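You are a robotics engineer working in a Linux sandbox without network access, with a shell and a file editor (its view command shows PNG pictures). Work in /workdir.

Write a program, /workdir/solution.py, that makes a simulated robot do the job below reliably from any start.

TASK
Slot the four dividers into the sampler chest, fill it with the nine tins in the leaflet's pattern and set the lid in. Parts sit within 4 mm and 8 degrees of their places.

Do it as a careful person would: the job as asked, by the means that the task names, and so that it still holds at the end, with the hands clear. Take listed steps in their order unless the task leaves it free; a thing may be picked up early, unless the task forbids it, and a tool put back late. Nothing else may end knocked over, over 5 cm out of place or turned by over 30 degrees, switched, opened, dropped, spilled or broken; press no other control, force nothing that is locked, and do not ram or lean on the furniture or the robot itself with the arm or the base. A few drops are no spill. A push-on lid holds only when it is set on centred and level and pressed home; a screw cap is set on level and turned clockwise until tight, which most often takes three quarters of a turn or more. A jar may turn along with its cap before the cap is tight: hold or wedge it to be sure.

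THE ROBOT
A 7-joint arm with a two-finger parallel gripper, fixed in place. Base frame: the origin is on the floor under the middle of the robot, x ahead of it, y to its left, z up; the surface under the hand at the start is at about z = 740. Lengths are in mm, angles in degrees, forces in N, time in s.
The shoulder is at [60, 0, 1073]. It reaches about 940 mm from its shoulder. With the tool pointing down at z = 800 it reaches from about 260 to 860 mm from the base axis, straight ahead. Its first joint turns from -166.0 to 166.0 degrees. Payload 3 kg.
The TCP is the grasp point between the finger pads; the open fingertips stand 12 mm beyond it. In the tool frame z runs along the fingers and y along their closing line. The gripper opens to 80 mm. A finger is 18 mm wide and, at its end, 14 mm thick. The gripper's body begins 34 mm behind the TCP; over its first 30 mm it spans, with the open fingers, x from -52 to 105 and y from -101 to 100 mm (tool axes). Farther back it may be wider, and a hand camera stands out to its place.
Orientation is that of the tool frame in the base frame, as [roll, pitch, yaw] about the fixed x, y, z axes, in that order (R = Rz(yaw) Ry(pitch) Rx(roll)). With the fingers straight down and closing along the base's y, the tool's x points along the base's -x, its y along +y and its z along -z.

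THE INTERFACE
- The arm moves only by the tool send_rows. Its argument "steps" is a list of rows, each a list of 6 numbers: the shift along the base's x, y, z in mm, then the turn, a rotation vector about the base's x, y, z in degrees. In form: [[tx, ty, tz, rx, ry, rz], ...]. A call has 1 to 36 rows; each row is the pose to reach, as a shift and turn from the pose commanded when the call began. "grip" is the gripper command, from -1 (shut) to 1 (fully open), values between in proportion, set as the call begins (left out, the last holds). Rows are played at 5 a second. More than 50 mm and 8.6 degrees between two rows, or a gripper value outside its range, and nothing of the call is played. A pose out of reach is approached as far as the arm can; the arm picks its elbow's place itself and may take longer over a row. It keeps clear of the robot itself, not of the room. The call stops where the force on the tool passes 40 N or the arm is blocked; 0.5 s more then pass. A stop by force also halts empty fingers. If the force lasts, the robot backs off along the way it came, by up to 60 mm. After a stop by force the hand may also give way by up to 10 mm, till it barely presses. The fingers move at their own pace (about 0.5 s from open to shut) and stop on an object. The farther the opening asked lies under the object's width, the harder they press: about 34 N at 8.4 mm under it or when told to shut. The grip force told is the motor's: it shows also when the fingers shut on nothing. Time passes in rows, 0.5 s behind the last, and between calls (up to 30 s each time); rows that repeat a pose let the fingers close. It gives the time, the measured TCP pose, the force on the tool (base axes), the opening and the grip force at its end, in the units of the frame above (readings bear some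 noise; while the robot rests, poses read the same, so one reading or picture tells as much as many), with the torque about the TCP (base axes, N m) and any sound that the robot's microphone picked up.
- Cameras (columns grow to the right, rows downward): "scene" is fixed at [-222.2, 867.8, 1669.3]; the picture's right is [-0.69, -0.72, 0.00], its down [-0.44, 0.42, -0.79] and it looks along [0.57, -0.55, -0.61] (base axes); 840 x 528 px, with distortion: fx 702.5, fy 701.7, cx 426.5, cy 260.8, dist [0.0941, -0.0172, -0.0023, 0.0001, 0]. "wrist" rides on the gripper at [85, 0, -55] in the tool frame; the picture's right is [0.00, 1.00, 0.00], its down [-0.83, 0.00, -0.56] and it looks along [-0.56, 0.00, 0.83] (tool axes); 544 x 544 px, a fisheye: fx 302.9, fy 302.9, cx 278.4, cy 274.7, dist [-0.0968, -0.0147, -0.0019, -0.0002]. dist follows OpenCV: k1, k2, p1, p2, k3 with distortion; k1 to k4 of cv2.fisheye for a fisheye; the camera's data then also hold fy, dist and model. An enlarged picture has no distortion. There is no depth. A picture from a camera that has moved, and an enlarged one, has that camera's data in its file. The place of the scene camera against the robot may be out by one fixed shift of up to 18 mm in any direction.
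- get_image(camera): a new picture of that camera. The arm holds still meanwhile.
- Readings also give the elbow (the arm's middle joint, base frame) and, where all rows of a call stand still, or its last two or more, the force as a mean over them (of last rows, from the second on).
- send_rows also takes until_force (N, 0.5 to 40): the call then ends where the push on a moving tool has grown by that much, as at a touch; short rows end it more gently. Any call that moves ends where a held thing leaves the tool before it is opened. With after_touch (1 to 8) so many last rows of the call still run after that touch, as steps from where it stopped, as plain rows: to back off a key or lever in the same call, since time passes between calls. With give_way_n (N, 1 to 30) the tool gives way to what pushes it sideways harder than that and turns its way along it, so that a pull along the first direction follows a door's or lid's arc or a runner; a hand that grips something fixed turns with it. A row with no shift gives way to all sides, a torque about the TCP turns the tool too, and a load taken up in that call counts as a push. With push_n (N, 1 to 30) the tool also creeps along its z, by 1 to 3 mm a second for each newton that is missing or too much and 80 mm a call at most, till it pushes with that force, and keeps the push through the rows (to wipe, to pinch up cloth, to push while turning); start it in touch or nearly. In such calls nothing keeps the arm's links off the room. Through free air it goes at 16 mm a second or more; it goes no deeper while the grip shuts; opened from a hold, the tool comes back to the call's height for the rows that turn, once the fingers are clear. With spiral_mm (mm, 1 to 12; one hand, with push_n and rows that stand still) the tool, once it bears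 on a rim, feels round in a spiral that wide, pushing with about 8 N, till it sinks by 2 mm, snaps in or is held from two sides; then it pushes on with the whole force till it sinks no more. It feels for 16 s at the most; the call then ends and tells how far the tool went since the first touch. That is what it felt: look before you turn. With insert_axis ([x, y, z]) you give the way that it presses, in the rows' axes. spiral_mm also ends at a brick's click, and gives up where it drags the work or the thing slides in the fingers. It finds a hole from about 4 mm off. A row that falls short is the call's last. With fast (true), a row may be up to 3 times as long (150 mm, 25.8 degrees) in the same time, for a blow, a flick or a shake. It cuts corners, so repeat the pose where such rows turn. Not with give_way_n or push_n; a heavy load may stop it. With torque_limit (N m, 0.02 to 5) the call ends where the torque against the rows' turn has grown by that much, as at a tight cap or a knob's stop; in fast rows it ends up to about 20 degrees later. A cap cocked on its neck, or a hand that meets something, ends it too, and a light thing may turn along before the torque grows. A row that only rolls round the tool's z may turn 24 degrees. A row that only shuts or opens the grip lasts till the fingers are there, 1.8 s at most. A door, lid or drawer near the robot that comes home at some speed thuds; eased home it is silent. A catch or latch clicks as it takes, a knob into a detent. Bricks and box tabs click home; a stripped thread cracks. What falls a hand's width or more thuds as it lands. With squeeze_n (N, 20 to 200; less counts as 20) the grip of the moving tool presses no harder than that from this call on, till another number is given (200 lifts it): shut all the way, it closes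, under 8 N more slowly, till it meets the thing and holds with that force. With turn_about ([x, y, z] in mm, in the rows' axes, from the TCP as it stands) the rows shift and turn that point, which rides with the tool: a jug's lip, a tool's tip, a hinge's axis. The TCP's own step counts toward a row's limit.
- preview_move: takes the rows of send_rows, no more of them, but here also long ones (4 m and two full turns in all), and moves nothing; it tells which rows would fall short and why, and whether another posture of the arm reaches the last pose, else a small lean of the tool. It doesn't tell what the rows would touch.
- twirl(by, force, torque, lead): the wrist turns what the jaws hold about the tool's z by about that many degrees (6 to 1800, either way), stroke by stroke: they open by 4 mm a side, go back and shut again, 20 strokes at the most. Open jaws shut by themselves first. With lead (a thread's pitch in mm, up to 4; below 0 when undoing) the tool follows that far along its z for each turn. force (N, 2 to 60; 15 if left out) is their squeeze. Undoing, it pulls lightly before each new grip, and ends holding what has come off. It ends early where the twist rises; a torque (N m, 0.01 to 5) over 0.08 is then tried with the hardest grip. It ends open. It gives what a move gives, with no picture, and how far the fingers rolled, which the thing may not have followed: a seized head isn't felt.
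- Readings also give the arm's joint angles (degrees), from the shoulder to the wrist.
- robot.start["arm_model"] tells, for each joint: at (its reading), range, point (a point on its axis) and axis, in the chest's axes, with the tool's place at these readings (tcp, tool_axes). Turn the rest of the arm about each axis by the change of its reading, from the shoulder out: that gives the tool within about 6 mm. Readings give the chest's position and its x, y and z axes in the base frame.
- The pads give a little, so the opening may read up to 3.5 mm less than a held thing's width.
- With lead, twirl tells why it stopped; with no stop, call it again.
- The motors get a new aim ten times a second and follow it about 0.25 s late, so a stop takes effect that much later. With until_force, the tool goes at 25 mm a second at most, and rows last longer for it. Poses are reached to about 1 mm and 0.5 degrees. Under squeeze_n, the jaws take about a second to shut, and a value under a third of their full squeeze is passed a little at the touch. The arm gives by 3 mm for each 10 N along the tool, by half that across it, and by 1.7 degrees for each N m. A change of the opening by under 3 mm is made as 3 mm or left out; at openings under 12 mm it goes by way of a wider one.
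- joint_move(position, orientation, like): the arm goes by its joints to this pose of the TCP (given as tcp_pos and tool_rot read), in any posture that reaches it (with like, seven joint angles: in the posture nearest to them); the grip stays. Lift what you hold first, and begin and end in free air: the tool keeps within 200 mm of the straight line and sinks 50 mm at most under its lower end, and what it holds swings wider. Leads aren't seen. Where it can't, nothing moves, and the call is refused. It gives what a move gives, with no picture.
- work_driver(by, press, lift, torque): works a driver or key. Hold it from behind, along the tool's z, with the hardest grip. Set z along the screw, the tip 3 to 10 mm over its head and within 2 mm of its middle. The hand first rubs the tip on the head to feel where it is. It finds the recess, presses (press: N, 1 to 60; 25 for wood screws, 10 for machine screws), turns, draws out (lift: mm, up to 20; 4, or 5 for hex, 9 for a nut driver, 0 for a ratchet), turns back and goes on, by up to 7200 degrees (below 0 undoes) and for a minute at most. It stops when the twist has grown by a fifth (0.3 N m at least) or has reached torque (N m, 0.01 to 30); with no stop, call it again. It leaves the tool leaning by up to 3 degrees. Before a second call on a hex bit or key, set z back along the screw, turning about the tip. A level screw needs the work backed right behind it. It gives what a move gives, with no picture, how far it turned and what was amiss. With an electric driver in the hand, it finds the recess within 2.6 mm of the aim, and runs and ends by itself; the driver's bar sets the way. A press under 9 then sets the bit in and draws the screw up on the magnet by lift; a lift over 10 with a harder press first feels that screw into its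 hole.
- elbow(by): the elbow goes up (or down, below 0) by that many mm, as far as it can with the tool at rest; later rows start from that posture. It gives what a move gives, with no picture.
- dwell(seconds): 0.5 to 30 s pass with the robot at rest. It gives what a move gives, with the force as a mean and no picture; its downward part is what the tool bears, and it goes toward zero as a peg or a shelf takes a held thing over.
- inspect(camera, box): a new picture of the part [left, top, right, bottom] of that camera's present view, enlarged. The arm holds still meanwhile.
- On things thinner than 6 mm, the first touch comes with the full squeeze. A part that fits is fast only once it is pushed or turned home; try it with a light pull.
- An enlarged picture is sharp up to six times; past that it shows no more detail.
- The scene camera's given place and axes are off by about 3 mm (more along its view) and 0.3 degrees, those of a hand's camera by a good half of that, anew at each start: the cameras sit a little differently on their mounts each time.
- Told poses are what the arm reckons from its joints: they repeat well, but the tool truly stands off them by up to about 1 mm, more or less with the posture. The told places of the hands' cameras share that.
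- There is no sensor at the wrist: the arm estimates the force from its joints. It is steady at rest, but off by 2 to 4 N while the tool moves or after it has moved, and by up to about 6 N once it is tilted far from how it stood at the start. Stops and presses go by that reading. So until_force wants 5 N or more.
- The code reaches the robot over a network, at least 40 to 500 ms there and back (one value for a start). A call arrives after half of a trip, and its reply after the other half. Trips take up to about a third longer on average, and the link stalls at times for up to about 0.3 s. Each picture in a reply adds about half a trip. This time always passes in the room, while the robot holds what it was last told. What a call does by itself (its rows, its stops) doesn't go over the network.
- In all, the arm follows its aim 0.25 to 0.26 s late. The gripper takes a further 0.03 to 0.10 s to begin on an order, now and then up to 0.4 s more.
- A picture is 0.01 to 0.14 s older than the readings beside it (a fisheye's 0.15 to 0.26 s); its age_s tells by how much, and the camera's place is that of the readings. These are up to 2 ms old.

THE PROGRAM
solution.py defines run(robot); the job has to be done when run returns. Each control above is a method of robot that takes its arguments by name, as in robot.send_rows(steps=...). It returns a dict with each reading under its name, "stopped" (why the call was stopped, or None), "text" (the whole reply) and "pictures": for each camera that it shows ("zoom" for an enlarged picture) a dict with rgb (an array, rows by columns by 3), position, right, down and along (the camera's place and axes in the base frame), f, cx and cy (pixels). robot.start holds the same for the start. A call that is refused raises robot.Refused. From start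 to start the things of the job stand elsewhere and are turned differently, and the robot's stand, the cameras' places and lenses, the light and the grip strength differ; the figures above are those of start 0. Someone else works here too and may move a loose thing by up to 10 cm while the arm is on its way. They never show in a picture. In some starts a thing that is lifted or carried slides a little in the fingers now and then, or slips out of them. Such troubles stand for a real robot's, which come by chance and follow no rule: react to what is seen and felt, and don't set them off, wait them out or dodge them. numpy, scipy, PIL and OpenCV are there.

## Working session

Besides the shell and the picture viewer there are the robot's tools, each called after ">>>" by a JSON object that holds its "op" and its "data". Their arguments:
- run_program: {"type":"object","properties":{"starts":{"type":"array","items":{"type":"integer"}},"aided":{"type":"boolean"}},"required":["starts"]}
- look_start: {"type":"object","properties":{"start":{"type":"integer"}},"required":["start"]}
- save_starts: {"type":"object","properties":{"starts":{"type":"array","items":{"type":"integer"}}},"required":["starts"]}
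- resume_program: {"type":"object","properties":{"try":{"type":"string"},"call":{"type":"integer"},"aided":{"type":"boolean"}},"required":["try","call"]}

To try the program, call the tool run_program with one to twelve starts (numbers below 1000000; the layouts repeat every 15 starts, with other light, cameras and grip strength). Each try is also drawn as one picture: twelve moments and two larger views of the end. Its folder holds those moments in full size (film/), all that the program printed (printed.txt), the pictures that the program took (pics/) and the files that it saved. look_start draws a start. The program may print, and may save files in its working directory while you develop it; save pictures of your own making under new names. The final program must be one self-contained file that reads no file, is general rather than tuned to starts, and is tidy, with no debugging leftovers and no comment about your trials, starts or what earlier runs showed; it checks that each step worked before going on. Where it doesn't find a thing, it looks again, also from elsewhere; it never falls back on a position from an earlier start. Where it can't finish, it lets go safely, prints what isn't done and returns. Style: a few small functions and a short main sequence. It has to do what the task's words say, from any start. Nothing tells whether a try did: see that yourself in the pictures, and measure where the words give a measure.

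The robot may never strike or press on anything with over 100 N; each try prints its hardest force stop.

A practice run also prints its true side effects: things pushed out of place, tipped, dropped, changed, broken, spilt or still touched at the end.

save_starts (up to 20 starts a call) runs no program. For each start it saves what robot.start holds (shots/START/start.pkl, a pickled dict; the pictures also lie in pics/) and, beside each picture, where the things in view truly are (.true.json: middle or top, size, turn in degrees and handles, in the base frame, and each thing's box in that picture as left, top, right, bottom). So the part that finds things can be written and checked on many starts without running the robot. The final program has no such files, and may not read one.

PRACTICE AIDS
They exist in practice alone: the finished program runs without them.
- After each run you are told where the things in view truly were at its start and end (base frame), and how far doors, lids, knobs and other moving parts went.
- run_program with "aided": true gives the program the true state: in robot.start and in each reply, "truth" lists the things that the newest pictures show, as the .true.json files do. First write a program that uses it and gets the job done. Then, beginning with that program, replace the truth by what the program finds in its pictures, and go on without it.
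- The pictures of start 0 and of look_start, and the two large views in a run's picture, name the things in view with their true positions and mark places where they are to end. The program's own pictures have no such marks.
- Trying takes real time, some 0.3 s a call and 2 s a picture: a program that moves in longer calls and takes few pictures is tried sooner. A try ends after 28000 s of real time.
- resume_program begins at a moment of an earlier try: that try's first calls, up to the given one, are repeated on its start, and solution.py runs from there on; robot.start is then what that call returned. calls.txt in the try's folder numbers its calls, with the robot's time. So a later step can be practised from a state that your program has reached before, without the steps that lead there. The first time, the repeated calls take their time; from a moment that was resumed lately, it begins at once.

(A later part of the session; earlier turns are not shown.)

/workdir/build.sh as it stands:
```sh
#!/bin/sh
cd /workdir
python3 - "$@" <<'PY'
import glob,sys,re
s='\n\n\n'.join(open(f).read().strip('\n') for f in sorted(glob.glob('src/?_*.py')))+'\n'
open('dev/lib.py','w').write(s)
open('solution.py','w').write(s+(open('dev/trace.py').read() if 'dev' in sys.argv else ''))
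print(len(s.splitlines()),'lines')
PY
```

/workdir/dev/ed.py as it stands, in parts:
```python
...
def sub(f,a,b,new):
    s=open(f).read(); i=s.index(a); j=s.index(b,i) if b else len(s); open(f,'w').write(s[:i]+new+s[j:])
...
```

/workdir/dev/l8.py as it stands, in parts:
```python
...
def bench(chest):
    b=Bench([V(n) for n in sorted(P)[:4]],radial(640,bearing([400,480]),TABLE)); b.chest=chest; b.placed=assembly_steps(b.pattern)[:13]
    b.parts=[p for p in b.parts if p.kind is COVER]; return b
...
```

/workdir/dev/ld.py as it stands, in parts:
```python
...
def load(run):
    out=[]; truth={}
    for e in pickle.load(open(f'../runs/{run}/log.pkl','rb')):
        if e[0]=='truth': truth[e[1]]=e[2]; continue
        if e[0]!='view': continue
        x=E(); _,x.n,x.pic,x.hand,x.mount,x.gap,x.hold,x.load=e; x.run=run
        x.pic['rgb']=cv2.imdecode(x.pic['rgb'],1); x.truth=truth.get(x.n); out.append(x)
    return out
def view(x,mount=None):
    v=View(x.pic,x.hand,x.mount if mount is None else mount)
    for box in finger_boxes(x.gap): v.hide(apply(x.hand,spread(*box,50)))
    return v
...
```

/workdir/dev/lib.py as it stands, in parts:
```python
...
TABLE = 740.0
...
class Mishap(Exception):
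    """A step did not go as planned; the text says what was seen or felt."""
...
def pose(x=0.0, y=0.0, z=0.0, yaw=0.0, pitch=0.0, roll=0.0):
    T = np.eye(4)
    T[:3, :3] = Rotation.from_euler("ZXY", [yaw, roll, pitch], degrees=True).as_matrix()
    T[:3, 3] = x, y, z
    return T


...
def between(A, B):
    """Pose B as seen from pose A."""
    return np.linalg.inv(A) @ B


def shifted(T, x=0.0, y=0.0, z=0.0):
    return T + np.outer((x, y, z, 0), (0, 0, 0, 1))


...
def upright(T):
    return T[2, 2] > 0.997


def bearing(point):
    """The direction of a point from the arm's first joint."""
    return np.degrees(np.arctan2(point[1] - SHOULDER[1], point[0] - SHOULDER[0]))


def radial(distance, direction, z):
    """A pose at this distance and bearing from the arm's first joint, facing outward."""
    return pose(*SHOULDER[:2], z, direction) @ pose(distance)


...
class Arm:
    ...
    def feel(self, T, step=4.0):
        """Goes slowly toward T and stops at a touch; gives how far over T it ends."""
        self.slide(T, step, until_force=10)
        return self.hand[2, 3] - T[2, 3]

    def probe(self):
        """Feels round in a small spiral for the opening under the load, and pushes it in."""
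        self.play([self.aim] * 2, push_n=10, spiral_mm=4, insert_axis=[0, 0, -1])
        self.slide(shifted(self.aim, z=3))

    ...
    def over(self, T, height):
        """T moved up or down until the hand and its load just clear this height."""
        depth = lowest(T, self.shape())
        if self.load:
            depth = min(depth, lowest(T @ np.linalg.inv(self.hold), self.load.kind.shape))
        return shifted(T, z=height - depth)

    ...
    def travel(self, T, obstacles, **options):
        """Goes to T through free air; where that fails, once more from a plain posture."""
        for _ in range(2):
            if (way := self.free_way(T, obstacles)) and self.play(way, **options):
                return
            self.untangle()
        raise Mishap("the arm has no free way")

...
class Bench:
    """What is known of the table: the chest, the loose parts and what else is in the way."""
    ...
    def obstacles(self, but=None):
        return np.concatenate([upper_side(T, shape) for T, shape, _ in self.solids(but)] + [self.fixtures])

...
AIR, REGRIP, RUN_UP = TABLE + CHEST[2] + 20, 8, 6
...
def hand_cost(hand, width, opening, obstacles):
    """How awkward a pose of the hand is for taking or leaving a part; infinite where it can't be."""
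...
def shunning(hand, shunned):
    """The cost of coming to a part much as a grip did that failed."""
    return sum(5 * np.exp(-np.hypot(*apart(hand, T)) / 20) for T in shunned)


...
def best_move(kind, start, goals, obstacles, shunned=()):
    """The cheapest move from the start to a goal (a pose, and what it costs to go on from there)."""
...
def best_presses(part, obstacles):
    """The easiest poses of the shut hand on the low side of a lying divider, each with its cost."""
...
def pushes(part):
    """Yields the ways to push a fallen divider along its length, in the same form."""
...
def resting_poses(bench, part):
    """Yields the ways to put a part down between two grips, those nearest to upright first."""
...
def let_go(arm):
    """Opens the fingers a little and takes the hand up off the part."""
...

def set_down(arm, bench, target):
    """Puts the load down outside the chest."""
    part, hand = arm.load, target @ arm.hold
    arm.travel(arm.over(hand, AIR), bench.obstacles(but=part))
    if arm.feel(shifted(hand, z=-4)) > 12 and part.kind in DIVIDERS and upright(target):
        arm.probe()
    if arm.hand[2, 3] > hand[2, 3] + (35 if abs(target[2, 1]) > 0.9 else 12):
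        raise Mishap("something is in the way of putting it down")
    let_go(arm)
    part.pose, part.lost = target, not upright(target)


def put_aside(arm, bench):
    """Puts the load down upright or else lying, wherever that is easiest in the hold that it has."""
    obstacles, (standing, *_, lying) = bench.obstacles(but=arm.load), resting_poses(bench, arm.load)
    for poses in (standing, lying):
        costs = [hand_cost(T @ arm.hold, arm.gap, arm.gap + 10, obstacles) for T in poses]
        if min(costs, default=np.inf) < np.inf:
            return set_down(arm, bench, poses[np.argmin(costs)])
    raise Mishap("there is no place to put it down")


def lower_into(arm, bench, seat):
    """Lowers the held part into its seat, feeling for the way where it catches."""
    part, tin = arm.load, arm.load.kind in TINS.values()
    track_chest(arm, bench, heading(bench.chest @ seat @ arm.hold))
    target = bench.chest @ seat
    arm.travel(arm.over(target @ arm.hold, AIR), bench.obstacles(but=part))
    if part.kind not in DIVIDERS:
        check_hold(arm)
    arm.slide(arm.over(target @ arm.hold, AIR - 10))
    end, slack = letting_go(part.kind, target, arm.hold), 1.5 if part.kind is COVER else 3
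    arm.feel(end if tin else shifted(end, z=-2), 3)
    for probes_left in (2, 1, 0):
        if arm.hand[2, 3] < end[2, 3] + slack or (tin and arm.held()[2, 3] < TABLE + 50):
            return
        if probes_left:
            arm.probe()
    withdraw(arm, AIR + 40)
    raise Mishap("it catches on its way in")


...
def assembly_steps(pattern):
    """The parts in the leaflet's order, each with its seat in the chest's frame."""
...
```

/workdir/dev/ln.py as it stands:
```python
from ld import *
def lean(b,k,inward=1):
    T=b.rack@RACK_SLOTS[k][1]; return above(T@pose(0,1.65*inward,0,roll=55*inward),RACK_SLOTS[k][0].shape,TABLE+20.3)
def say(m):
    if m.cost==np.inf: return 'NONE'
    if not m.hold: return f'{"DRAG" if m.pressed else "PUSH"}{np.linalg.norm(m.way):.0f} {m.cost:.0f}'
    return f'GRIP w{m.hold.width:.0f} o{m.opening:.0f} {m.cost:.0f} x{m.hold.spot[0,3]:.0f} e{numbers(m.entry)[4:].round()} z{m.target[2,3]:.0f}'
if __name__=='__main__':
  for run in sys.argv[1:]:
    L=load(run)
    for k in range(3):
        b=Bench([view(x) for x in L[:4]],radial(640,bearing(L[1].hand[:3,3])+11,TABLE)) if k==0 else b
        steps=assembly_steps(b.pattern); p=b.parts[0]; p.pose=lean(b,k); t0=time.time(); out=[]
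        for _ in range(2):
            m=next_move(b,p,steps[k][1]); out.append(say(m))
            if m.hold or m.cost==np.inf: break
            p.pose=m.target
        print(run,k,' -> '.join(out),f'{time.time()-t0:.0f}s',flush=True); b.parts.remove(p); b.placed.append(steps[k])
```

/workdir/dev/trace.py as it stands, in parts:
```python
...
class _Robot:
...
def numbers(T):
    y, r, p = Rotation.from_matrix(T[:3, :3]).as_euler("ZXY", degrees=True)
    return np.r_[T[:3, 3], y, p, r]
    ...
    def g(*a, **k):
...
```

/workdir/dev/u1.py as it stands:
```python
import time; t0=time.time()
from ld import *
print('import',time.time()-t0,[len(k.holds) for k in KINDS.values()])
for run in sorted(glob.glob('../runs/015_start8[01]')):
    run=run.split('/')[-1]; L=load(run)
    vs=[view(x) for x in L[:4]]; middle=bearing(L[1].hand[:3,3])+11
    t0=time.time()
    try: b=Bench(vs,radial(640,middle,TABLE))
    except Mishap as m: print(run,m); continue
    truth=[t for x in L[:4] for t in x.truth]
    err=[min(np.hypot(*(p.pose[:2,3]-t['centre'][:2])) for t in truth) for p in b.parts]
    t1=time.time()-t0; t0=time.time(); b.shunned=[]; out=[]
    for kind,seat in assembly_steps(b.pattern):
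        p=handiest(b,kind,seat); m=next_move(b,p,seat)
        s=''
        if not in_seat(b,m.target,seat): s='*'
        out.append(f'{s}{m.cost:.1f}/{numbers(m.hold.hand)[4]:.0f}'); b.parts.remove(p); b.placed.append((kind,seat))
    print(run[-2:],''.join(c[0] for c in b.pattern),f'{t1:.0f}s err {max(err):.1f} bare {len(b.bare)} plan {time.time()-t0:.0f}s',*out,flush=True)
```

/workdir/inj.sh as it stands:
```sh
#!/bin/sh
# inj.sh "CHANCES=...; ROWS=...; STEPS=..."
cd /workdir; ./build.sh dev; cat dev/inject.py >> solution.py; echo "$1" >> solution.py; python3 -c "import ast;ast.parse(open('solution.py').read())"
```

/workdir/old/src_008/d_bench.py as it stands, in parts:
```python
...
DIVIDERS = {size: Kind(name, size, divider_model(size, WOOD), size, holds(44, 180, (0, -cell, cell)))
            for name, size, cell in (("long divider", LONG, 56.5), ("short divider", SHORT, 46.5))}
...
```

>>> {"op": "run_program", "data": {"starts": [155,157,158,159,160,161], "aided": true}}

```text
start 155: the program ran to its end; ended at 917 s after 377 calls; force stops 0; side effects: none; picture: runs/031_start155/film.png
truly, at the start (base frame, mm): sampler chest middle [508.0, 407.0, 776.0], turned -154.0 degrees; long divider middle [176.0, 533.0, 774.0], turned -33.0 degrees; short divider middle [132.0, 466.0, 774.0], turned -33.0 degrees; long divider middle [197.0, 566.0, 774.0], turned -33.0 degrees; short divider middle [154.0, 499.0, 774.0], turned -33.0 degrees; sampler tin middle [629.0, 169.0, 769.0], turned 69.0 degrees; sampler tin middle [547.0, 207.0, 769.0], turned -55.0 degrees; sampler tin middle [779.0, 63.0, 769.0], turned 158.0 degrees; sampler tin middle [572.0, 30.0, 769.0], turned -145.0 degrees; sampler tin middle [793.0, 261.0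, 769.0], turned -146.0 degrees; sampler tin middle [487.0, 80.0, 769.0], turned -47.0 degrees; sampler tin middle [326.0, 267.0, 769.0], turned -100.0 degrees; sampler tin middle [445.0, 234.0, 769.0], turned 3.0 degrees; sampler tin middle [655.0, 273.0, 769.0], turned 118.0 degrees; chest lid middle [401.0, 701.0, 755.0], turned 9.0 degrees
truly, at the end (base frame, mm): sampler chest middle [509.0, 406.0, 776.0], turned -154.0 degrees; long divider middle [519.0, 385.0, 771.0], turned -154.0 degrees; short divider middle [534.0, 419.0, 771.0], turned 116.0 degrees; long divider middle [498.0, 427.0, 771.0], turned 26.0 degrees; short divider middle [483.0, 394.0, 771.0], turned -64.0 degrees; sampler tin middle [629.0, 169.0, 769.0], turned 69.0 degrees; sampler tin middle [547.0, 207.0, 769.0], turned -55.0 degrees; sampler tin middle [779.0, 63.0, 769.0], turned 158.0 degrees; sampler tin middle [572.0, 30.0, 769.0], turned -145.0 degrees; sampler tin middle [793.0, 261.0, 769.0], turned -146.0 degrees; sampler tin middle [487.0, 80.0, 769.0], turned -47.0 degrees; sampler tin middle [326.0, 267.0, 769.0], turned -100.0 degrees; sampler tin middle [445.0, 234.0, 769.0], turned 3.0 degrees; sampler tin middle [655.0, 273.0, 769.0], turned 118.0 degrees; chest lid middle [401.0, 701.0, 755.0], turned 9.0 degrees; leaflet middle [748.0, 573.0, 873.0], turned -46.0 degrees
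long divider: staged lean
long divider: it is not where it stood
long divider: staged lean
short divider: staged lean
short divider: staged lean
The chest is assembled.

start 157: the program ran to its end; ended at 168 s after 85 calls; force stops 0; side effects: none; picture: runs/031_start157/film.png
truly, at the start (base frame, mm): sampler chest middle [408.0, 466.0, 776.0], turned -42.0 degrees; long divider middle [199.0, 609.0, 774.0], turned -18.0 degrees; short divider middle [175.0, 533.0, 774.0], turned -18.0 degrees; long divider middle [211.0, 647.0, 774.0], turned -18.0 degrees; short divider middle [187.0, 571.0, 774.0], turned -18.0 degrees; sampler tin middle [551.0, 158.0, 769.0], turned -78.0 degrees; sampler tin middle [432.0, 273.0, 769.0], turned 93.0 degrees; sampler tin middle [652.0, 358.0, 769.0], turned 79.0 degrees; sampler tin middle [284.0, 390.0, 769.0], turned -90.0 degrees; sampler tin middle [607.0, 74.0, 769.0], turned 31.0 degrees; sampler tin middle [575.0, 415.0, 769.0], turned -57.0 degrees; sampler tin middle [637.0, 479.0, 769.0], turned -86.0 degrees; sampler tin middle [668.0, 217.0, 769.0], turned -57.0 degrees; sampler tin middle [537.0, 595.0, 769.0], turned 11.0 degrees; chest lid middle [365.0, 725.0, 755.0], turned -46.0 degrees; divider stand middle [193.0, 590.0, 751.0], turned -18.0 degrees
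truly, at the end (base frame, mm): sampler chest middle [408.0, 467.0, 776.0], turned -42.0 degrees; long divider middle [393.0, 450.0, 771.0], turned -42.0 degrees; short divider middle [430.0, 449.0, 771.0], turned -132.0 degrees; long divider middle [424.0, 485.0, 771.0], turned -42.0 degrees; short divider middle [387.0, 486.0, 771.0], turned -132.0 degrees; sampler tin middle [551.0, 158.0, 769.0], turned -78.0 degrees; sampler tin middle [432.0, 273.0, 769.0], turned 93.0 degrees; sampler tin middle [652.0, 358.0, 769.0], turned 79.0 degrees; sampler tin middle [284.0, 390.0, 769.0], turned -90.0 degrees; sampler tin middle [607.0, 74.0, 769.0], turned 31.0 degrees; sampler tin middle [575.0, 415.0, 769.0], turned -57.0 degrees; sampler tin middle [637.0, 479.0, 769.0], turned -86.0 degrees; sampler tin middle [668.0, 217.0, 769.0], turned -57.0 degrees; sampler tin middle [537.0, 595.0, 769.0], turned 11.0 degrees; chest lid middle [365.0, 725.0, 755.0], turned -46.0 degrees; divider stand middle [193.0, 590.0, 751.0], turned -18.0 degrees
The chest is assembled.

start 158: the program ran to its end; ended at 310 s after 111 calls; force stops 0; side effects: none; picture: runs/031_start158/film.png
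truly, at the start (base frame, mm): sampler chest middle [476.0, 570.0, 776.0], turned 177.0 degrees; long divider middle [151.0, 689.0, 774.0], turned -35.0 degrees; short divider middle [105.0, 623.0, 774.0], turned -35.0 degrees; long divider middle [174.0, 721.0, 774.0], turned -35.0 degrees; short divider middle [128.0, 656.0, 774.0], turned -35.0 degrees; sampler tin middle [282.0, 498.0, 769.0], turned 173.0 degrees; sampler tin middle [625.0, 413.0, 769.0], turned 137.0 degrees; sampler tin middle [531.0, 336.0, 769.0], turned 113.0 degrees; sampler tin middle [608.0, 283.0, 769.0], turned 129.0 degrees; sampler tin middle [676.0, 340.0, 769.0], turned 13.0 degrees; sampler tin middle [721.0, 417.0, 769.0], turned -85.0 degrees; sampler tin middle [602.0, 162.0, 769.0], turned 9.0 degrees; sampler tin middle [831.0, 310.0, 769.0], turned 168.0 degrees; sampler tin middle [431.0, 324.0, 769.0], turned 164.0 degrees; chest lid middle [307.0, 833.0, 755.0], turned 72.0 degrees
truly, at the end (base frame, mm): sampler chest middle [490.0, 578.0, 776.0], turned 171.0 degrees; long divider middle [147.0, 693.0, 774.0], turned -35.0 degrees; short divider middle [103.0, 625.0, 774.0], turned -35.0 degrees; long divider middle [490.0, 597.0, 803.0], turned 174.0 degrees; short divider middle [125.0, 658.0, 774.0], turned -35.0 degrees; sampler tin middle [282.0, 498.0, 769.0], turned 173.0 degrees; sampler tin middle [625.0, 413.0, 769.0], turned 137.0 degrees; sampler tin middle [531.0, 336.0, 769.0], turned 113.0 degrees; sampler tin middle [608.0, 283.0, 769.0], turned 129.0 degrees; sampler tin middle [676.0, 340.0, 769.0], turned 13.0 degrees; sampler tin middle [721.0, 417.0, 769.0], turned -85.0 degrees; sampler tin middle [602.0, 162.0, 769.0], turned 9.0 degrees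; sampler tin middle [831.0, 310.0, 769.0], turned 168.0 degrees; sampler tin middle [431.0, 324.0, 769.0], turned 164.0 degrees; chest lid middle [307.0, 833.0, 755.0], turned 72.0 degrees; leaflet middle [691.0, 745.0, 873.0], turned -47.0 degrees
long divider: staged lean
long divider: it catches on its way in
long divider: there is no place to put it down
long divider: there is no place to put it down
long divider: there is no place to put it down
long divider: there is no place to put it down
long divider: there is no place to put it down
long divider: there is no place to put it down
long divider: there is no place to put it down
long divider: there is no place to put it down
long divider: there is no place to put it down
long divider: there is no place to put it down
Stopped: the long divider could not be put in. Not put in: long divider, long divider, short divider, short divider

start 159: the program ran to its end; ended at 533 s after 191 calls; force stops 0; side effects: none; picture: runs/031_start159/film.png
truly, at the start (base frame, mm): sampler chest middle [322.0, 634.0, 776.0], turned 143.0 degrees; long divider middle [86.0, 568.0, 774.0], turned -47.0 degrees; short divider middle [28.0, 513.0, 774.0], turned -47.0 degrees; long divider middle [115.0, 596.0, 774.0], turned -47.0 degrees; short divider middle [57.0, 541.0, 774.0], turned -47.0 degrees; sampler tin middle [220.0, 513.0, 769.0], turned 30.0 degrees; sampler tin middle [444.0, 370.0, 769.0], turned -133.0 degrees; sampler tin middle [409.0, 482.0, 769.0], turned -103.0 degrees; sampler tin middle [598.0, 367.0, 769.0], turned 26.0 degrees; sampler tin middle [712.0, 283.0, 769.0], turned -129.0 degrees; sampler tin middle [526.0, 553.0, 769.0], turned -17.0 degrees; sampler tin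 middle [350.0, 378.0, 769.0], turned -57.0 degrees; sampler tin middle [599.0, 218.0, 769.0], turned 96.0 degrees; sampler tin middle [458.0, 199.0, 769.0], turned -112.0 degrees; chest lid middle [147.0, 839.0, 755.0], turned 37.0 degrees
truly, at the end (base frame, mm): sampler chest middle [321.0, 635.0, 776.0], turned 143.0 degrees; long divider middle [276.0, 624.0, 785.0], turned -36.0 degrees; short divider middle [28.0, 513.0, 774.0], turned -47.0 degrees; long divider middle [335.0, 653.0, 771.0], turned -37.0 degrees; short divider middle [57.0, 541.0, 774.0], turned -47.0 degrees; sampler tin middle [220.0, 513.0, 769.0], turned 30.0 degrees; sampler tin middle [444.0, 370.0, 769.0], turned -133.0 degrees; sampler tin middle [409.0, 482.0, 769.0], turned -103.0 degrees; sampler tin middle [598.0, 367.0, 769.0], turned 26.0 degrees; sampler tin middle [712.0, 283.0, 769.0], turned -129.0 degrees; sampler tin middle [526.0, 553.0, 769.0], turned -17.0 degrees; sampler tin middle [350.0, 378.0, 769.0], turned -57.0 degrees; sampler tin middle [599.0, 218.0, 769.0], turned 96.0 degrees; sampler tin middle [458.0, 199.0, 769.0], turned -112.0 degrees; chest lid middle [147.0, 839.0, 755.0], turned 37.0 degrees; leaflet middle [584.0, 698.0, 873.0], turned -46.0 degrees
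long divider: staged lean
long divider: staged lean
long divider: something is in the way of putting it down
long divider: there is no place to put it down
long divider: there is no place to put it down
long divider: there is no place to put it down
long divider: there is no place to put it down
long divider: there is no place to put it down
long divider: there is no place to put it down
long divider: there is no place to put it down
long divider: there is no place to put it down
long divider: there is no place to put it down
long divider: there is no place to put it down
long divider: there is no place to put it down
long divider: there is no place to put it down
Stopped: the long divider could not be put in. Not put in: long divider, short divider, short divider

start 160: the program ran to its end; ended at 695 s after 285 calls; force stops 0; side effects: none; picture: runs/031_start160/film.png
truly, at the start (base frame, mm): sampler chest middle [459.0, 534.0, 776.0], turned -132.0 degrees; long divider middle [168.0, 657.0, 774.0], turned -14.0 degrees; short divider middle [148.0, 580.0, 774.0], turned -14.0 degrees; long divider middle [178.0, 696.0, 774.0], turned -14.0 degrees; short divider middle [158.0, 618.0, 774.0], turned -14.0 degrees; sampler tin middle [599.0, 620.0, 769.0], turned -154.0 degrees; sampler tin middle [716.0, 368.0, 769.0], turned -87.0 degrees; sampler tin middle [781.0, 264.0, 769.0], turned 2.0 degrees; sampler tin middle [498.0, 277.0, 769.0], turned 87.0 degrees; sampler tin middle [357.0, 374.0, 769.0], turned 117.0 degrees; sampler tin middle [577.0, 214.0, 769.0], turned 134.0 degrees; sampler tin middle [611.0, 486.0, 769.0], turned 113.0 degrees; sampler tin middle [676.0, 138.0, 769.0], turned 152.0 degrees; sampler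 tin middle [428.0, 343.0, 769.0], turned -136.0 degrees; chest lid middle [360.0, 759.0, 755.0], turned -165.0 degrees; divider stand middle [163.0, 638.0, 751.0], turned -14.0 degrees
truly, at the end (base frame, mm): sampler chest middle [466.0, 540.0, 776.0], turned -131.0 degrees; long divider middle [483.0, 524.0, 771.0], turned -131.0 degrees; short divider middle [485.0, 561.0, 771.0], turned -41.0 degrees; long divider middle [448.0, 555.0, 771.0], turned 49.0 degrees; short divider middle [447.0, 518.0, 771.0], turned 139.0 degrees; sampler tin middle [599.0, 620.0, 769.0], turned -154.0 degrees; sampler tin middle [716.0, 368.0, 769.0], turned -87.0 degrees; sampler tin middle [498.0, 277.0, 769.0], turned 87.0 degrees; sampler tin middle [357.0, 374.0, 769.0], turned 117.0 degrees; sampler tin middle [577.0, 214.0, 769.0], turned 134.0 degrees; sampler tin middle [611.0, 486.0, 769.0], turned 113.0 degrees; sampler tin middle [676.0, 138.0, 769.0], turned 152.0 degrees; sampler tin middle [428.0, 343.0, 769.0], turned -136.0 degrees; chest lid middle [360.0, 759.0, 755.0], turned -165.0 degrees; leaflet middle [692.0, 763.0, 873.0], turned -45.0 degrees; divider stand middle [163.0, 640.0, 751.0], turned -16.0 degrees
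long divider: staged lean
long divider: staged lean
short divider: staged lean
The chest is assembled.

start 161: the program ran to its end; ended at 604 s after 235 calls; force stops 0; side effects: none; picture: runs/031_start161/film.png
truly, at the start (base frame, mm): sampler chest middle [372.0, 593.0, 776.0], turned -145.0 degrees; long divider middle [131.0, 713.0, 774.0], turned -44.0 degrees; short divider middle [76.0, 655.0, 774.0], turned -44.0 degrees; long divider middle [159.0, 742.0, 774.0], turned -44.0 degrees; short divider middle [103.0, 684.0, 774.0], turned -44.0 degrees; sampler tin middle [560.0, 611.0, 769.0], turned -45.0 degrees; sampler tin middle [335.0, 395.0, 769.0], turned -105.0 degrees; sampler tin middle [408.0, 312.0, 769.0], turned -5.0 degrees; sampler tin middle [692.0, 279.0, 769.0], turned 49.0 degrees; sampler tin middle [805.0, 274.0, 769.0], turned -143.0 degrees; sampler tin middle [461.0, 382.0, 769.0], turned 17.0 degrees; sampler tin middle [682.0, 421.0, 769.0], turned -29.0 degrees; sampler tin middle [511.0, 268.0, 769.0], turned 152.0 degrees; sampler tin middle [513.0, 510.0, 769.0], turned 180.0 degrees; chest lid middle [278.0, 794.0, 755.0], turned -51.0 degrees
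truly, at the end (base frame, mm): sampler chest middle [372.0, 593.0, 776.0], turned -145.0 degrees; long divider middle [131.0, 713.0, 774.0], turned -44.0 degrees; short divider middle [76.0, 655.0, 774.0], turned -44.0 degrees; long divider middle [166.0, 748.0, 763.0], turned -46.0 degrees; short divider middle [103.0, 684.0, 774.0], turned -44.0 degrees; sampler tin middle [560.0, 611.0, 769.0], turned -45.0 degrees; sampler tin middle [335.0, 395.0, 769.0], turned -105.0 degrees; sampler tin middle [408.0, 312.0, 769.0], turned -5.0 degrees; sampler tin middle [692.0, 279.0, 769.0], turned 49.0 degrees; sampler tin middle [805.0, 274.0, 769.0], turned -143.0 degrees; sampler tin middle [461.0, 382.0, 769.0], turned 17.0 degrees; sampler tin middle [682.0, 421.0, 769.0], turned -29.0 degrees; sampler tin middle [511.0, 268.0, 769.0], turned 152.0 degrees; sampler tin middle [513.0, 510.0, 769.0], turned 180.0 degrees; chest lid middle [278.0, 794.0, 755.0], turned -51.0 degrees; divider stand middle [117.0, 698.0, 751.0], turned -44.0 degrees
long divider: staged lean
long divider: no grip takes it from where it lies
long divider: no grip takes it from where it lies
long divider: no grip takes it from where it lies
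long divider: no grip takes it from where it lies
long divider: no grip takes it from where it lies
long divider: no grip takes it from where it lies
long divider: no grip takes it from where it lies
long divider: no grip takes it from where it lies
long divider: no grip takes it from where it lies
long divider: no grip takes it from where it lies
long divider: no grip takes it from where it lies
long divider: no grip takes it from where it lies
long divider: no grip takes it from where it lies
Stopped: the long divider could not be put in. Not put in: long divider, long divider, short divider, short divider
```

```bash
cd /workdir; for s in 158 159 161; do echo == $s; grep '^shove\|^pick_up\|^    -> \|INJECT\|^set_down\|^lower_into\|^put_aside' runs/031_start$s/trace.txt | cut -c1-260 | head -22; done
```

```text
== 158
    -> long divider[174.94 721.5  748.   -35.36   0.     0.  ]
INJECT lean 1
    -> long divider[183.6  735.   759.73 146.24   1.41 -83.54]
shove long divider[183.6  735.   759.73 146.24   1.41 -83.54] PUSH cost 42.8 entry [ 81.64 775.2  771.3   54.85   0.     0.  ] to [203.22 721.18 759.79 146.24   1.41 -83.54]
    -> long divider[202.67 720.5  763.5  149.61   5.14 -90.  ]
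pick_up long divider[202.67 720.5  763.5  149.61   5.14 -90.  ] MOVE cost 30.8 w52 open 70 hold [-76.12 -11.89  26.   -30.     0.    90.  ] entry [249.52 655.11 775.39 144.47 -30.     0.  ] to [386.1  635.57 826.3  -93.19  90.    -5.  ]
set_down [386.1  635.57 826.3  -93.19  90.    -5.  ]
    -> long divider[388.58 640.03 826.53 -93.98  90.26  -7.9 ]
pick_up long divider[388.58 640.03 826.53 -93.98  90.26  -7.9 ] MOVE cost 9.7 w3 open 69 hold [-56.4    0.    46.85 180.    45.     0.  ] entry [418.75 598.29 878.71 119.26 -49.54   6.48] to [477.3  592.83 745.    -3.28   0.     0.  ]
lower_into [ 0.   23.25  5.   -0.    0.    0.  ]
put_aside
put_aside
put_aside
put_aside
put_aside
put_aside
put_aside
put_aside
put_aside
put_aside
== 159
    -> long divider[115.52 595.05 748.   -46.77   0.     0.  ]
INJECT lean 1
    -> long divider[156.86 640.36 741.47 133.43   0.2  -62.1 ]
shove long divider[156.86 640.36 741.47 133.43   0.2  -62.1 ] DRAG cost 59.5 entry [ 126.4   657.25  760.53 -150.      0.      0.  ] to [140.93 710.06 741.5  133.25   0.   -90.  ]
    -> long divider[154.55 671.71 741.5  135.9    2.63 -90.  ]
shove long divider[154.55 671.71 741.5  135.9    2.63 -90.  ] DRAG cost 60.0 entry [113.69 677.19 757.35  -0.    20.     0.  ] to [ 55.56 770.7  741.5  133.26   0.   -90.  ]
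    -> long divider[ 100.99  726.19  741.5   130.4  -176.29   90.  ]
pick_up long divider[ 100.99  726.19  741.5   130.4  -176.29   90.  ] MOVE cost 45.4 w52 open 70 hold [-56.4   9.   26.  180.    0.   90. ] entry [ 43.07 748.58 750.5  134.11   0.    -0.  ] to [-86.96 769.04 741.5    0.     0.    90.  ]
set_down [-86.96 769.04 741.5    0.     0.    90.  ]
    -> long divider[-86.77 770.34 741.5  179.72   0.   -90.  ]
pick_up long divider[-86.77 770.34 741.5  179.72   0.   -90.  ] MOVE cost 27.8 w52 open 70 hold [-56.4  -11.89  26.   150.     0.   -90.  ] entry [-30.5  744.06 753.39  -0.28  30.     0.  ] to [362.08 527.07 826.3   52.86  90.    -5.  ]
set_down [362.08 527.07 826.3   52.86  90.    -5.  ]
    -> long divider[358.84 530.45 826.21  52.85  90.22  -8.52]
pick_up long divider[358.84 530.45 826.21  52.85  90.22  -8.52] MOVE cost 9.4 w3 open 69 hold [-56.4    0.    46.85 180.    45.     0.  ] entry [ 396.16  551.74  885.61 -160.45  -40.52    7.26] to [336.4  652.48 745.   142.74   0.     0.  ]
lower_into [  0.    23.25   5.   180.     0.     0.  ]
    -> long divider[ 86.06 567.41 748.   -46.7    0.     0.  ]
INJECT lean -1
    -> long divider[ 74.11 557.54 763.5  123.65   9.89  90.  ]
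pick_up long divider[ 74.11 557.54 763.5  123.65   9.89  90.  ] MOVE cost 25.4 w52 open 60 hold [ 81.35   0.    26.   -45.     0.   -90.  ] entry [ 36.91 634.42 763.5  133.54  45.    -0.  ] to [ 359.5   530.17  826.3  -127.14  -90.      5.  ]
set_down [ 359.5   530.17  826.3  -127.14  -90.      5.  ]
put_aside
put_aside
== 161
    -> long divider[159.55 741.98 748.   -43.84   0.     0.  ]
INJECT lean -1
    -> long divider[ 148.28  730.21  763.5   140.27 -173.75  -90.  ]
    -> long divider[ 148.21  730.24  763.5   139.26 -174.77  -90.  ]
    -> long divider[148.21 730.2  763.5  -42.36 176.35  90.  ]
    -> long divider[ 148.16  730.07  763.5   138.1  -175.93  -90.  ]
    -> long divider[ 148.26  730.35  763.5   137.14 -176.88  -90.  ]
    -> long divider[148.29 730.23 763.5  -42.63 176.65  90.  ]
    -> long divider[148.19 730.28 763.5  -39.19 173.25  90.  ]
    -> long divider[148.11 730.21 763.5  -42.06 176.12  90.  ]
    -> long divider[ 148.24  730.28  763.5   138.13 -175.92  -90.  ]
    -> long divider[148.31 730.3  763.5  -44.88 178.93  90.  ]
    -> long divider[148.28 730.24 763.5  -43.61 177.61  90.  ]
    -> long divider[ 148.1   730.26  763.5   134.38 -179.62  -90.  ]
    -> long divider[ 148.28  730.29  763.5   137.63 -176.4   -90.  ]
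```

View /workdir/runs/031_start158/film.png

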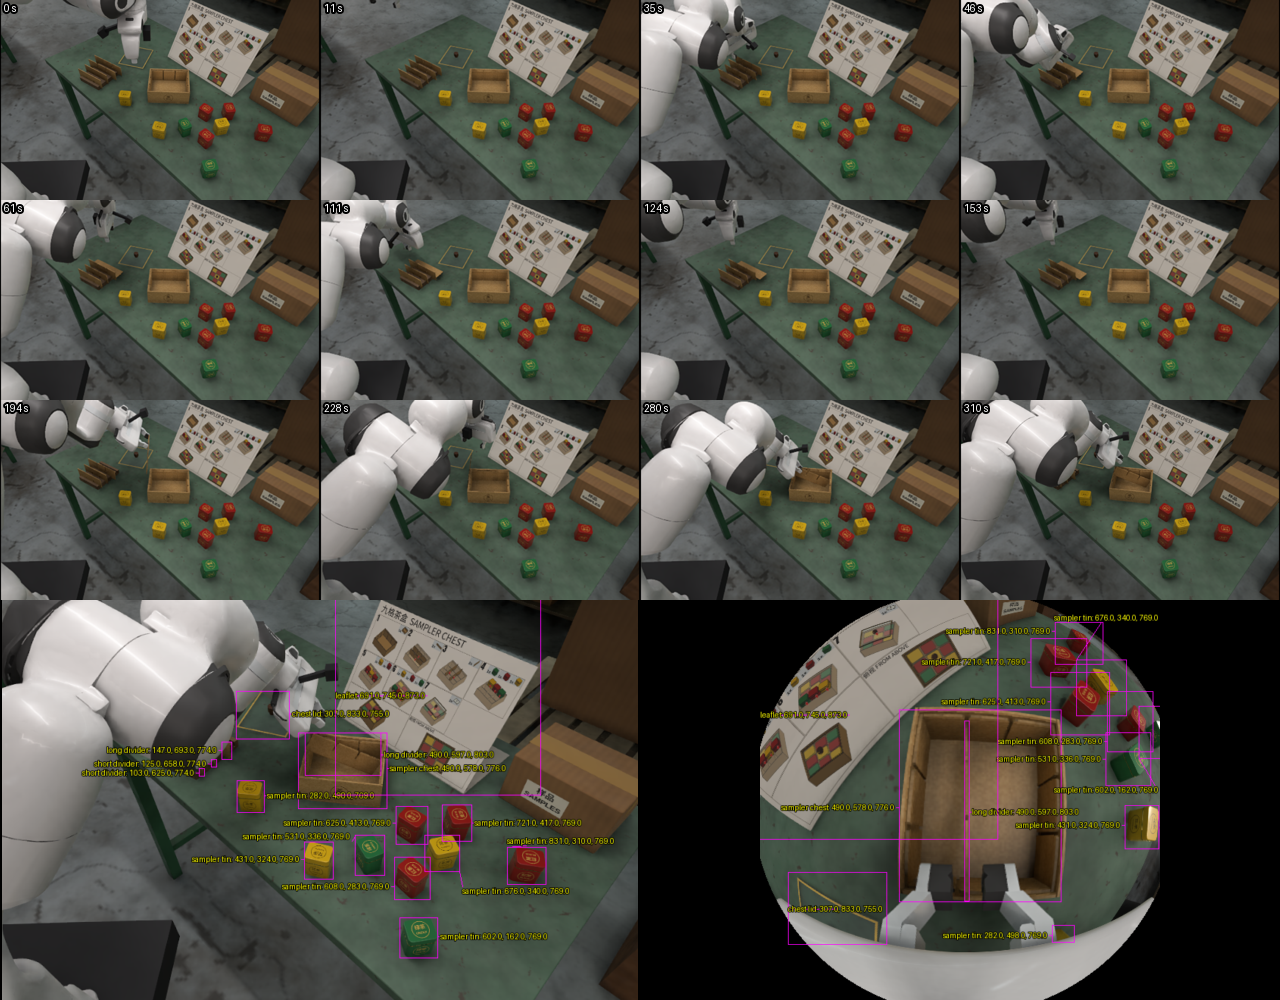

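```bash
cd /workdir; cat dev/ld.py | head -40; sed -n 1,200p dev/trace.py | cut -c1-220 | head -60; grep -n 'set_down' -A8 runs/031_start159/trace.txt | tail -14 | cut -c1-220; grep -n 'lower_into' -A16 runs/031_start158/trace.txt | cut -c1-220 | head -24
```

```text
from lib import *
import pickle,glob,time,sys
from v0 import sheet
np.set_printoptions(suppress=True,linewidth=200,precision=2)
class E: pass
def load(run):
    out=[]; truth={}
    for e in pickle.load(open(f'../runs/{run}/log.pkl','rb')):
        if e[0]=='truth': truth[e[1]]=e[2]; continue
        if e[0]!='view': continue
        x=E(); _,x.n,x.pic,x.hand,x.mount,x.gap,x.hold,x.load=e; x.run=run
        x.pic['rgb']=cv2.imdecode(x.pic['rgb'],1); x.truth=truth.get(x.n); out.append(x)
    return out
def view(x,mount=None):
    v=View(x.pic,x.hand,x.mount if mount is None else mount)
    for box in finger_boxes(x.gap): v.hide(apply(x.hand,spread(*box,50)))
    return v
def draw(v,model,T,col=(255,0,255),title='',scale=1):
    im=np.ascontiguousarray(np.clip(v.lens['rgb']*(230/np.percentile(v.lens['rgb'],99.5)),0,255).astype(np.uint8))
    im[v.depth==0]//=2
    if scale!=1: im=cv2.resize(im,None,fx=scale,fy=scale)
    if model is not None:
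        P=moved(T,model)
        for u,w in (v.pixels(P[v.shows(P),0])+.5)*scale-.5: cv2.circle(im,(int(u*4),int(w*4)),3,col,-1,shift=2)
    cv2.putText(im,title,(5,15),0,.5,(255,255,255)); return im
KINDS={k.name:k for k in [*DIVIDERS,*TINS.values(),COVER]}

def numbers(T):
    y, r, p = Rotation.from_matrix(T[:3, :3]).as_euler("ZXY", degrees=True)
    return np.r_[T[:3, 3], y, p, r]


# ======== development trace (not part of the final program)
import pickle as _pk, time as _tm, functools as _ft
np.set_printoptions(suppress=True, linewidth=200, precision=2)
_LOG, _N = [], [0]
_KNOWN = ['stopped', 'text', 'time', 'tcp_pos', 'tool_rot', 'wrist_force', 'torque', 'finger_gap', 'gripper_force', 'joint angles', 'elbow', "joints allow a turn about the tool's z of", 'chest position', 'chest axes', 'p
_OUT = open('trace.txt', 'w')
def _p(*a): print(*a, file=_OUT, flush=True)
class _Robot:
    def __init__(s, r): s.r = r; s.start = r.start; s.Refused = r.Refused
    def __getattr__(s, name):
        def call(**kw):
            _N[0] += 1
            r = getattr(s.r, name)(**kw)
            if 'tcp_pos' in r:
                o = {k: v for k, v in kw.items() if k != 'steps'}
                _p(f"  #{_N[0]} t{r['time']} {len(kw.get('steps', []))}rows {o} ->", r['tcp_pos'], r['tool_rot'], 'F', r['wrist_force'], 'gap', r['finger_gap'], 'J', np.int32(r['joint angles']), (r['stopped'] or '').repl
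            else:
                _p(f"  #{_N[0]} {name}", kw.get('box', ''))
            if 'spiral_mm' in kw: _p('PROBE', r['text'][:400].replace('\n', ' | '))
            if r.get('truth'): _LOG.append(('truth', _N[0], r['truth']))
            return r
        return call
def numbers(T):
    y, r, p = Rotation.from_matrix(T[:3, :3]).as_euler("ZXY", degrees=True)
    return np.r_[T[:3, 3], y, p, r]
import warnings as _w; _w.filterwarnings('ignore', message='Gimbal')
def _show(x):
    if isinstance(x, np.ndarray) and x.shape == (4, 4): return str(numbers(x).round(2))
    if isinstance(x, (tuple, list)) and len(x) < 4: return ' '.join(map(_show, x))
    if isinstance(x, Kind): return x.name
    if isinstance(x, Part): return x.kind.name + _show(x.pose)
    if isinstance(x, Move) and x.hold is None: return 'NOMOVE' if x.entry is None else f'{"DRAG" if x.pressed else "PUSH"} cost {x.cost:.1f} entry {_show(x.entry)} to {_show(x.target)}'
    if isinstance(x, Move): return f'MOVE cost {x.cost:.1f} w{x.hold.width:.0f} open {x.opening:.0f} hold {_show(x.hold.spot @ x.hold.hand)} entry {_show(x.entry)} to {_show(x.target)}'
    if isinstance(x, (float, np.floating)): return f'{x:.2f}'
    if isinstance(x, (bool, np.bool_, int, str)) or x is None: return str(x)
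    return '.'
def _wrap(name, before=False):
    f = globals()[name]
    def g(*a, **k):
        if before: _p(name, *[_show(x) for x in a if _show(x) != '.'])
        try: r = f(*a, **k)
        except Mishap as m:
            _p(' ', name, 'MISHAP', m); raise
        if not before or r is not None: _p('   ', name, '=', _show(r))
        if name == 'check_hold': _p('    hold', _show(a[0].hold))
        if name == 'calibrate': _p('    mount', _show(a[0].mount))
        if name == 'survey': _p('    pattern', r.pattern, *['\n      ' + _show(p) for p in r.parts])
        if name in ('locate', 'find_again'): _p('    ->', _show(a[2]))
        if name == 'find_again': _LOG.append(('found', _N[0], a[2].kind.name, a[2].pose))
        return r
    globals()[name] = g
_find = find_again
def find_again(arm, bench, part, *a):
    _LOG.append(('lost', _N[0], part.kind.name, part.pose, bench.solids(but=part), a, _pk.dumps((bench.chest, bench.rack, [(k.name, s) for k, s in bench.placed], [(p.kind.name, p.pose) for p in bench.parts if p is not pa
    return _find(arm, bench, part, *a)
for _n in ('fit',): _wrap(_n)
for _n in ('survey', 'calibrate', 'install', 'locate', 'find_again', 'pick_up', 'lower_into', 'press_home', 'check_hold', 'track_chest', 'set_down', 'put_aside', 'shove'): _wrap(_n, True)
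_best = Search.best_of
331-  #122 t365.7 24rows {'grip': 1} -> [339.2, 557.7, 960.3] [179.7, 0.2, 164.7] F [-0.1, -1.9, 0.7] gap 80.0 J [ 51  20  13 109  -6  51  82]  
--
490:set_down [ 359.5   530.17  826.3  -127.14  -90.      5.  ]
491-  #185 t523.6 13rows {} -> [369.5, 554.5, 999.4] [179.7, 39.9, -37.2] F [0.7, -0.2, -1.3] gap 51.7 J [ -7  45  70 107  -3  52 -86]  
492-  #186 t525.9 25rows {'until_force': 10} -> [370.0, 554.5, 979.3] [179.7, 39.8, -37.2] F [-0.2, -0.9, 0.3] gap 51.7 J [ -6  46  68 107  -4  50 -86] stopped in row 8: TOUCH 
493:  set_down MISHAP something is in the way of putting it down
494-  #187 t527.0 2rows {} -> [369.3, 554.6, 999.1] [179.7, 39.8, -37.2] F [0.3, -1.0, -1.5] gap 51.7 J [ -7  45  70 107  -3  52 -86]  
495-put_aside
496-  put_aside MISHAP there is no place to put it down
497-put_aside
498-  put_aside MISHAP there is no place to put it down
499-put_aside
500-  put_aside MISHAP there is no place to put it down
501-put_aside
266:lower_into [ 0.   23.25  5.   -0.    0.    0.  ]
267-track_chest 175.90
268-  #97 t256.6 12rows {} -> [446.1, 572.0, 902.3] [179.9, -0.3, -3.9] F [-1.8, -0.7, 4.1] gap 3.0 J [ 12  54  58  90 -49  64 -93]  
269-  #98 get_image 
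270-    match = [488.   570.4  740.    -7.28   0.     0.  ] 0.77
271-    fit = [487.94 571.21 739.48  -6.28   0.     0.  ] 0.96
272-  #99 t259.0 7rows {} -> [430.6, 600.3, 878.4] [-179.9, -44.4, -7.3] F [0.9, -1.2, -0.7] gap 3.0 J [ 34  46  40  95 -85  67 -57]  
273-  #100 t259.8 1rows {} -> [430.4, 600.0, 869.1] [179.4, -44.4, -6.9] F [1.3, -0.4, -0.9] gap 3.0 J [ 35  47  39  94 -85  67 -57]  
274-  #101 t262.2 14rows {'until_force': 10} -> [430.2, 600.5, 853.6] [179.4, -44.4, -6.9] F [0.6, 0.2, -0.5] gap 3.0 J [ 35  49  38  94 -86  67 -56] stopped in row 9: TOUCH 
275-  #102 t279.5 2rows {'push_n': 10, 'spiral_mm': 4, 'insert_axis': [0, 0, -1]} -> [433.9, 605.1, 848.9] [-179.7, -42.5, -6.5] F [1.6, 0.9, 7.4] gap 3.0 J [ 36  49  37  93 -85  64 -58]  [('the tool went since the first
276-PROBE time: 279.5 | tcp_pos: [433.9, 605.1, 848.9] | tool_rot: [-179.7, -42.5, -6.5] | wrist_force: [1.6, 0.9, 7.4] | mean force: [1.57, 0.0, 6.76] | torque: [-0.04, 0.11, -0.23] | finger_gap: 3.0 | gripper_force: 35
277-  #103 t280.5 1rows {} -> [433.9, 605.2, 848.9] [-179.8, -42.5, -6.3] F [1.8, 1.1, 1.7] gap 3.0 J [ 36  49  37  93 -85  64 -58]  
278-  #104 t297.5 2rows {'push_n': 10, 'spiral_mm': 4, 'insert_axis': [0, 0, -1]} -> [436.0, 603.4, 847.3] [-179.9, -42.4, -5.7] F [2.0, 2.1, 4.9] gap 3.0 J [ 36  48  35  93 -84  62 -58]  [('the tool went since the first
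279-PROBE time: 297.5 | tcp_pos: [436.0, 603.4, 847.3] | tool_rot: [-179.9, -42.4, -5.7] | wrist_force: [2.0, 2.1, 4.9] | mean force: [0.98, -0.5, 6.12] | torque: [-0.01, 0.03, -0.1] | finger_gap: 3.0 | gripper_force: 35
280-  #105 t298.4 1rows {} -> [435.7, 602.6, 847.3] [179.9, -42.4, -5.5] F [1.2, 0.7, 2.4] gap 3.0 J [ 36  48  35  93 -84  62 -58]  
281-  #106 t300.2 6rows {} -> [435.9, 602.4, 924.4] [179.7, -42.3, -5.7] F [0.9, 1.7, -1.7] gap 3.0 J [ 34  41  38  95 -78  64 -64]  
282:  lower_into MISHAP it catches on its way in
283-put_aside
284-  put_aside MISHAP there is no place to put it down
285-put_aside
286-  put_aside MISHAP there is no place to put it down
287-put_aside
288-  put_aside MISHAP there is no place to put it down
289-put_aside
```

```bash
cd /workdir; cat dev/mv.py | head -30; grep -n "_LOG.append(('lost'" dev/trace.py | cut -c200-600; cat dev/ed.py
```

```text
"""when things moved by the truth"""
from ld import *
for run in sys.argv[1:]:
    last={}; print('==',run)
    for x in load(run):
        for t in x.truth or []:
            if t['name'] in ('sampler chest','divider stand','chest lid'):
                c=np.array(t['centre'][:2]); 
                if t['name'] in last and np.linalg.norm(c-last[t['name']][1])>5: print(t['name'],last[t['name']][0],'->',x.n,(c-last[t['name']][1]).round())
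                last[t['name']]=x.n,c
nch.parts if p is not part], bench.fixtures, bench.bare))))
A,B,C,D,E=['/workdir/src/'+f for f in ('a_geometry.py','b_vision.py','c_arm.py','d_bench.py','e_steps.py')]
def sub(f,a,b,new):
    s=open(f).read(); i=s.index(a); j=s.index(b,i) if b else len(s); open(f,'w').write(s[:i]+new+s[j:])
def rep(f,a,b):
    s=open(f).read(); assert a in s,a; open(f,'w').write(s.replace(a,b))
```

```bash
cd /workdir; PYTHONPATH=dev python3 - <<'E'
from ed import *
sub(E,'def set_down(','def lower_into(','''def set_down(arm, bench, target):
    """Puts the load down outside the chest; a divider that is to lean on the chest comes in aslant."""
    part, hand, on_end = arm.load, target @ arm.hold, abs(target[2, 0]) > 0.9
    away = (target - bench.chest)[:2, 3] / 4 * (on_end and part.kind in DIVIDERS)
    arm.travel(arm.over(shifted(hand, *away), AIR), bench.obstacles(but=part))
    if arm.feel(shifted(hand, z=-4)) > 12 and part.kind in DIVIDERS and upright(target):
        arm.probe()
    if arm.hand[2, 3] > hand[2, 3] + (35 if abs(target[2, 1]) > 0.9 else 12):
        part.shunned.append(hand)
        raise Mishap("something is in the way of putting it down")
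    let_go(arm)
    part.pose, part.lost = target, not upright(target)


def put_aside(arm, bench):
    """Puts the load down upright, else lying, else on end, wherever that is easiest in the hold that it has."""
    obstacles, (standing, *on_end, lying) = bench.obstacles(but=arm.load), resting_poses(bench, arm.load)
    for poses in (standing, lying, *on_end):
        costs = [hand_cost(hand, arm.gap, arm.gap + 10, obstacles) + shunning(hand, arm.load.shunned)
                 for hand in (T @ arm.hold for T in poses)]
        if min(costs, default=np.inf) < np.inf:
            return set_down(arm, bench, poses[np.argmin(costs)])
    raise Mishap("there is no place to put it down")


''')
E
./build.sh; cd dev; cat > q1.py <<'E'
from ln import *
run='031_start161'
L=load(run)
b=Bench([view(x) for x in L[:4]],radial(640,bearing(L[1].hand[:3,3])+11,TABLE))
F=[e for e in pickle.load(open(f'../runs/{run}/log.pkl','rb')) if e[0]=='found']
p=b.parts[0]; p.pose=F[0][3]; print(numbers(between(b.rack,p.pose)), between(b.rack,p.pose)@[0,0,26,1], 'truth mid', between(b.rack,pose(166,748,763))[:3,3])
seat=assembly_steps(b.pattern)[0][1]; obs=b.obstacles(but=p)
goals=[(b.chest@seat@pose(yaw=y),0) for y in (0,180)]
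for poses in resting_poses(b,p):
    costs=[best_move(p.kind,T,goals,obs).cost+REGRIP for T in poses]
    print(len(poses),sum(np.isfinite(costs)),min(costs,default=None))
    goals=sorted(goals+[g for g in zip(poses,costs) if g[1]<np.inf],key=lambda g:g[1])
for start,way,hands,pressed in pushes(p):
    print(way, say(best_move(p.kind,shifted(start,*way),goals,obs)), min(max(hand_cost(shifted(h,*way*k/3),0,0,obs) for k in range(4)) for _,h in hands))
print('press',[round(c,1) for c,_ in best_presses(p,obs)[:5]])
E
python3 q1.py
```

```text
1433 lines
[   0.69   45.64   23.5  -175.4  -173.75  -90.  ] [ 1.44 71.63 23.5   1.  ] truth mid [ 0.93 70.75 23.  ]
2 2 10.205490346829102
48 0 inf
76 0 inf
[ 16.68 -17.26   0.  ] NONE 4.146981486994927
[ 27.8  -28.76   0.  ] NONE 4.146981486994927
[-16.68  17.26  -0.  ] NONE 2.57191544906139
[-27.8   28.76  -0.  ] NONE 2.8353133768124446
press [np.float64(1.4), np.float64(1.4), np.float64(1.4), np.float64(1.4), np.float64(1.5)]
```

```bash
cd /workdir; ./inj.sh "CHANCES=dict(divider=0,tin=0,lid=0); ROWS=(5,12); STEPS=(0,1); LEAN=0.6; INWARD=0.85; FOOT=(5,9); TILT=22"; cd dev; python3 u1.py | tail -3
```

```text
1433 lines
import 0.7830758094787598 [1592, 1596, 2448, 2448, 2448, 220]
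80 yrgryrgry 3s err 5.0 bare 3231 plan 1s 2.2/0 2.2/0 2.3/0 1.9/0 1.4/0 1.2/0 0.9/0 1.2/0 0.8/0 1.1/0 2.2/12 1.6/0 1.5/0 1.6/12
81 yrgryrgry 3s err 3.1 bare 2338 plan 2s 2.3/0 2.3/0 2.4/0 2.1/0 1.1/0 1.1/0 1.2/0 0.9/0 1.2/0 1.1/0 1.3/0 1.4/0 9.9/45 3.1/30
```

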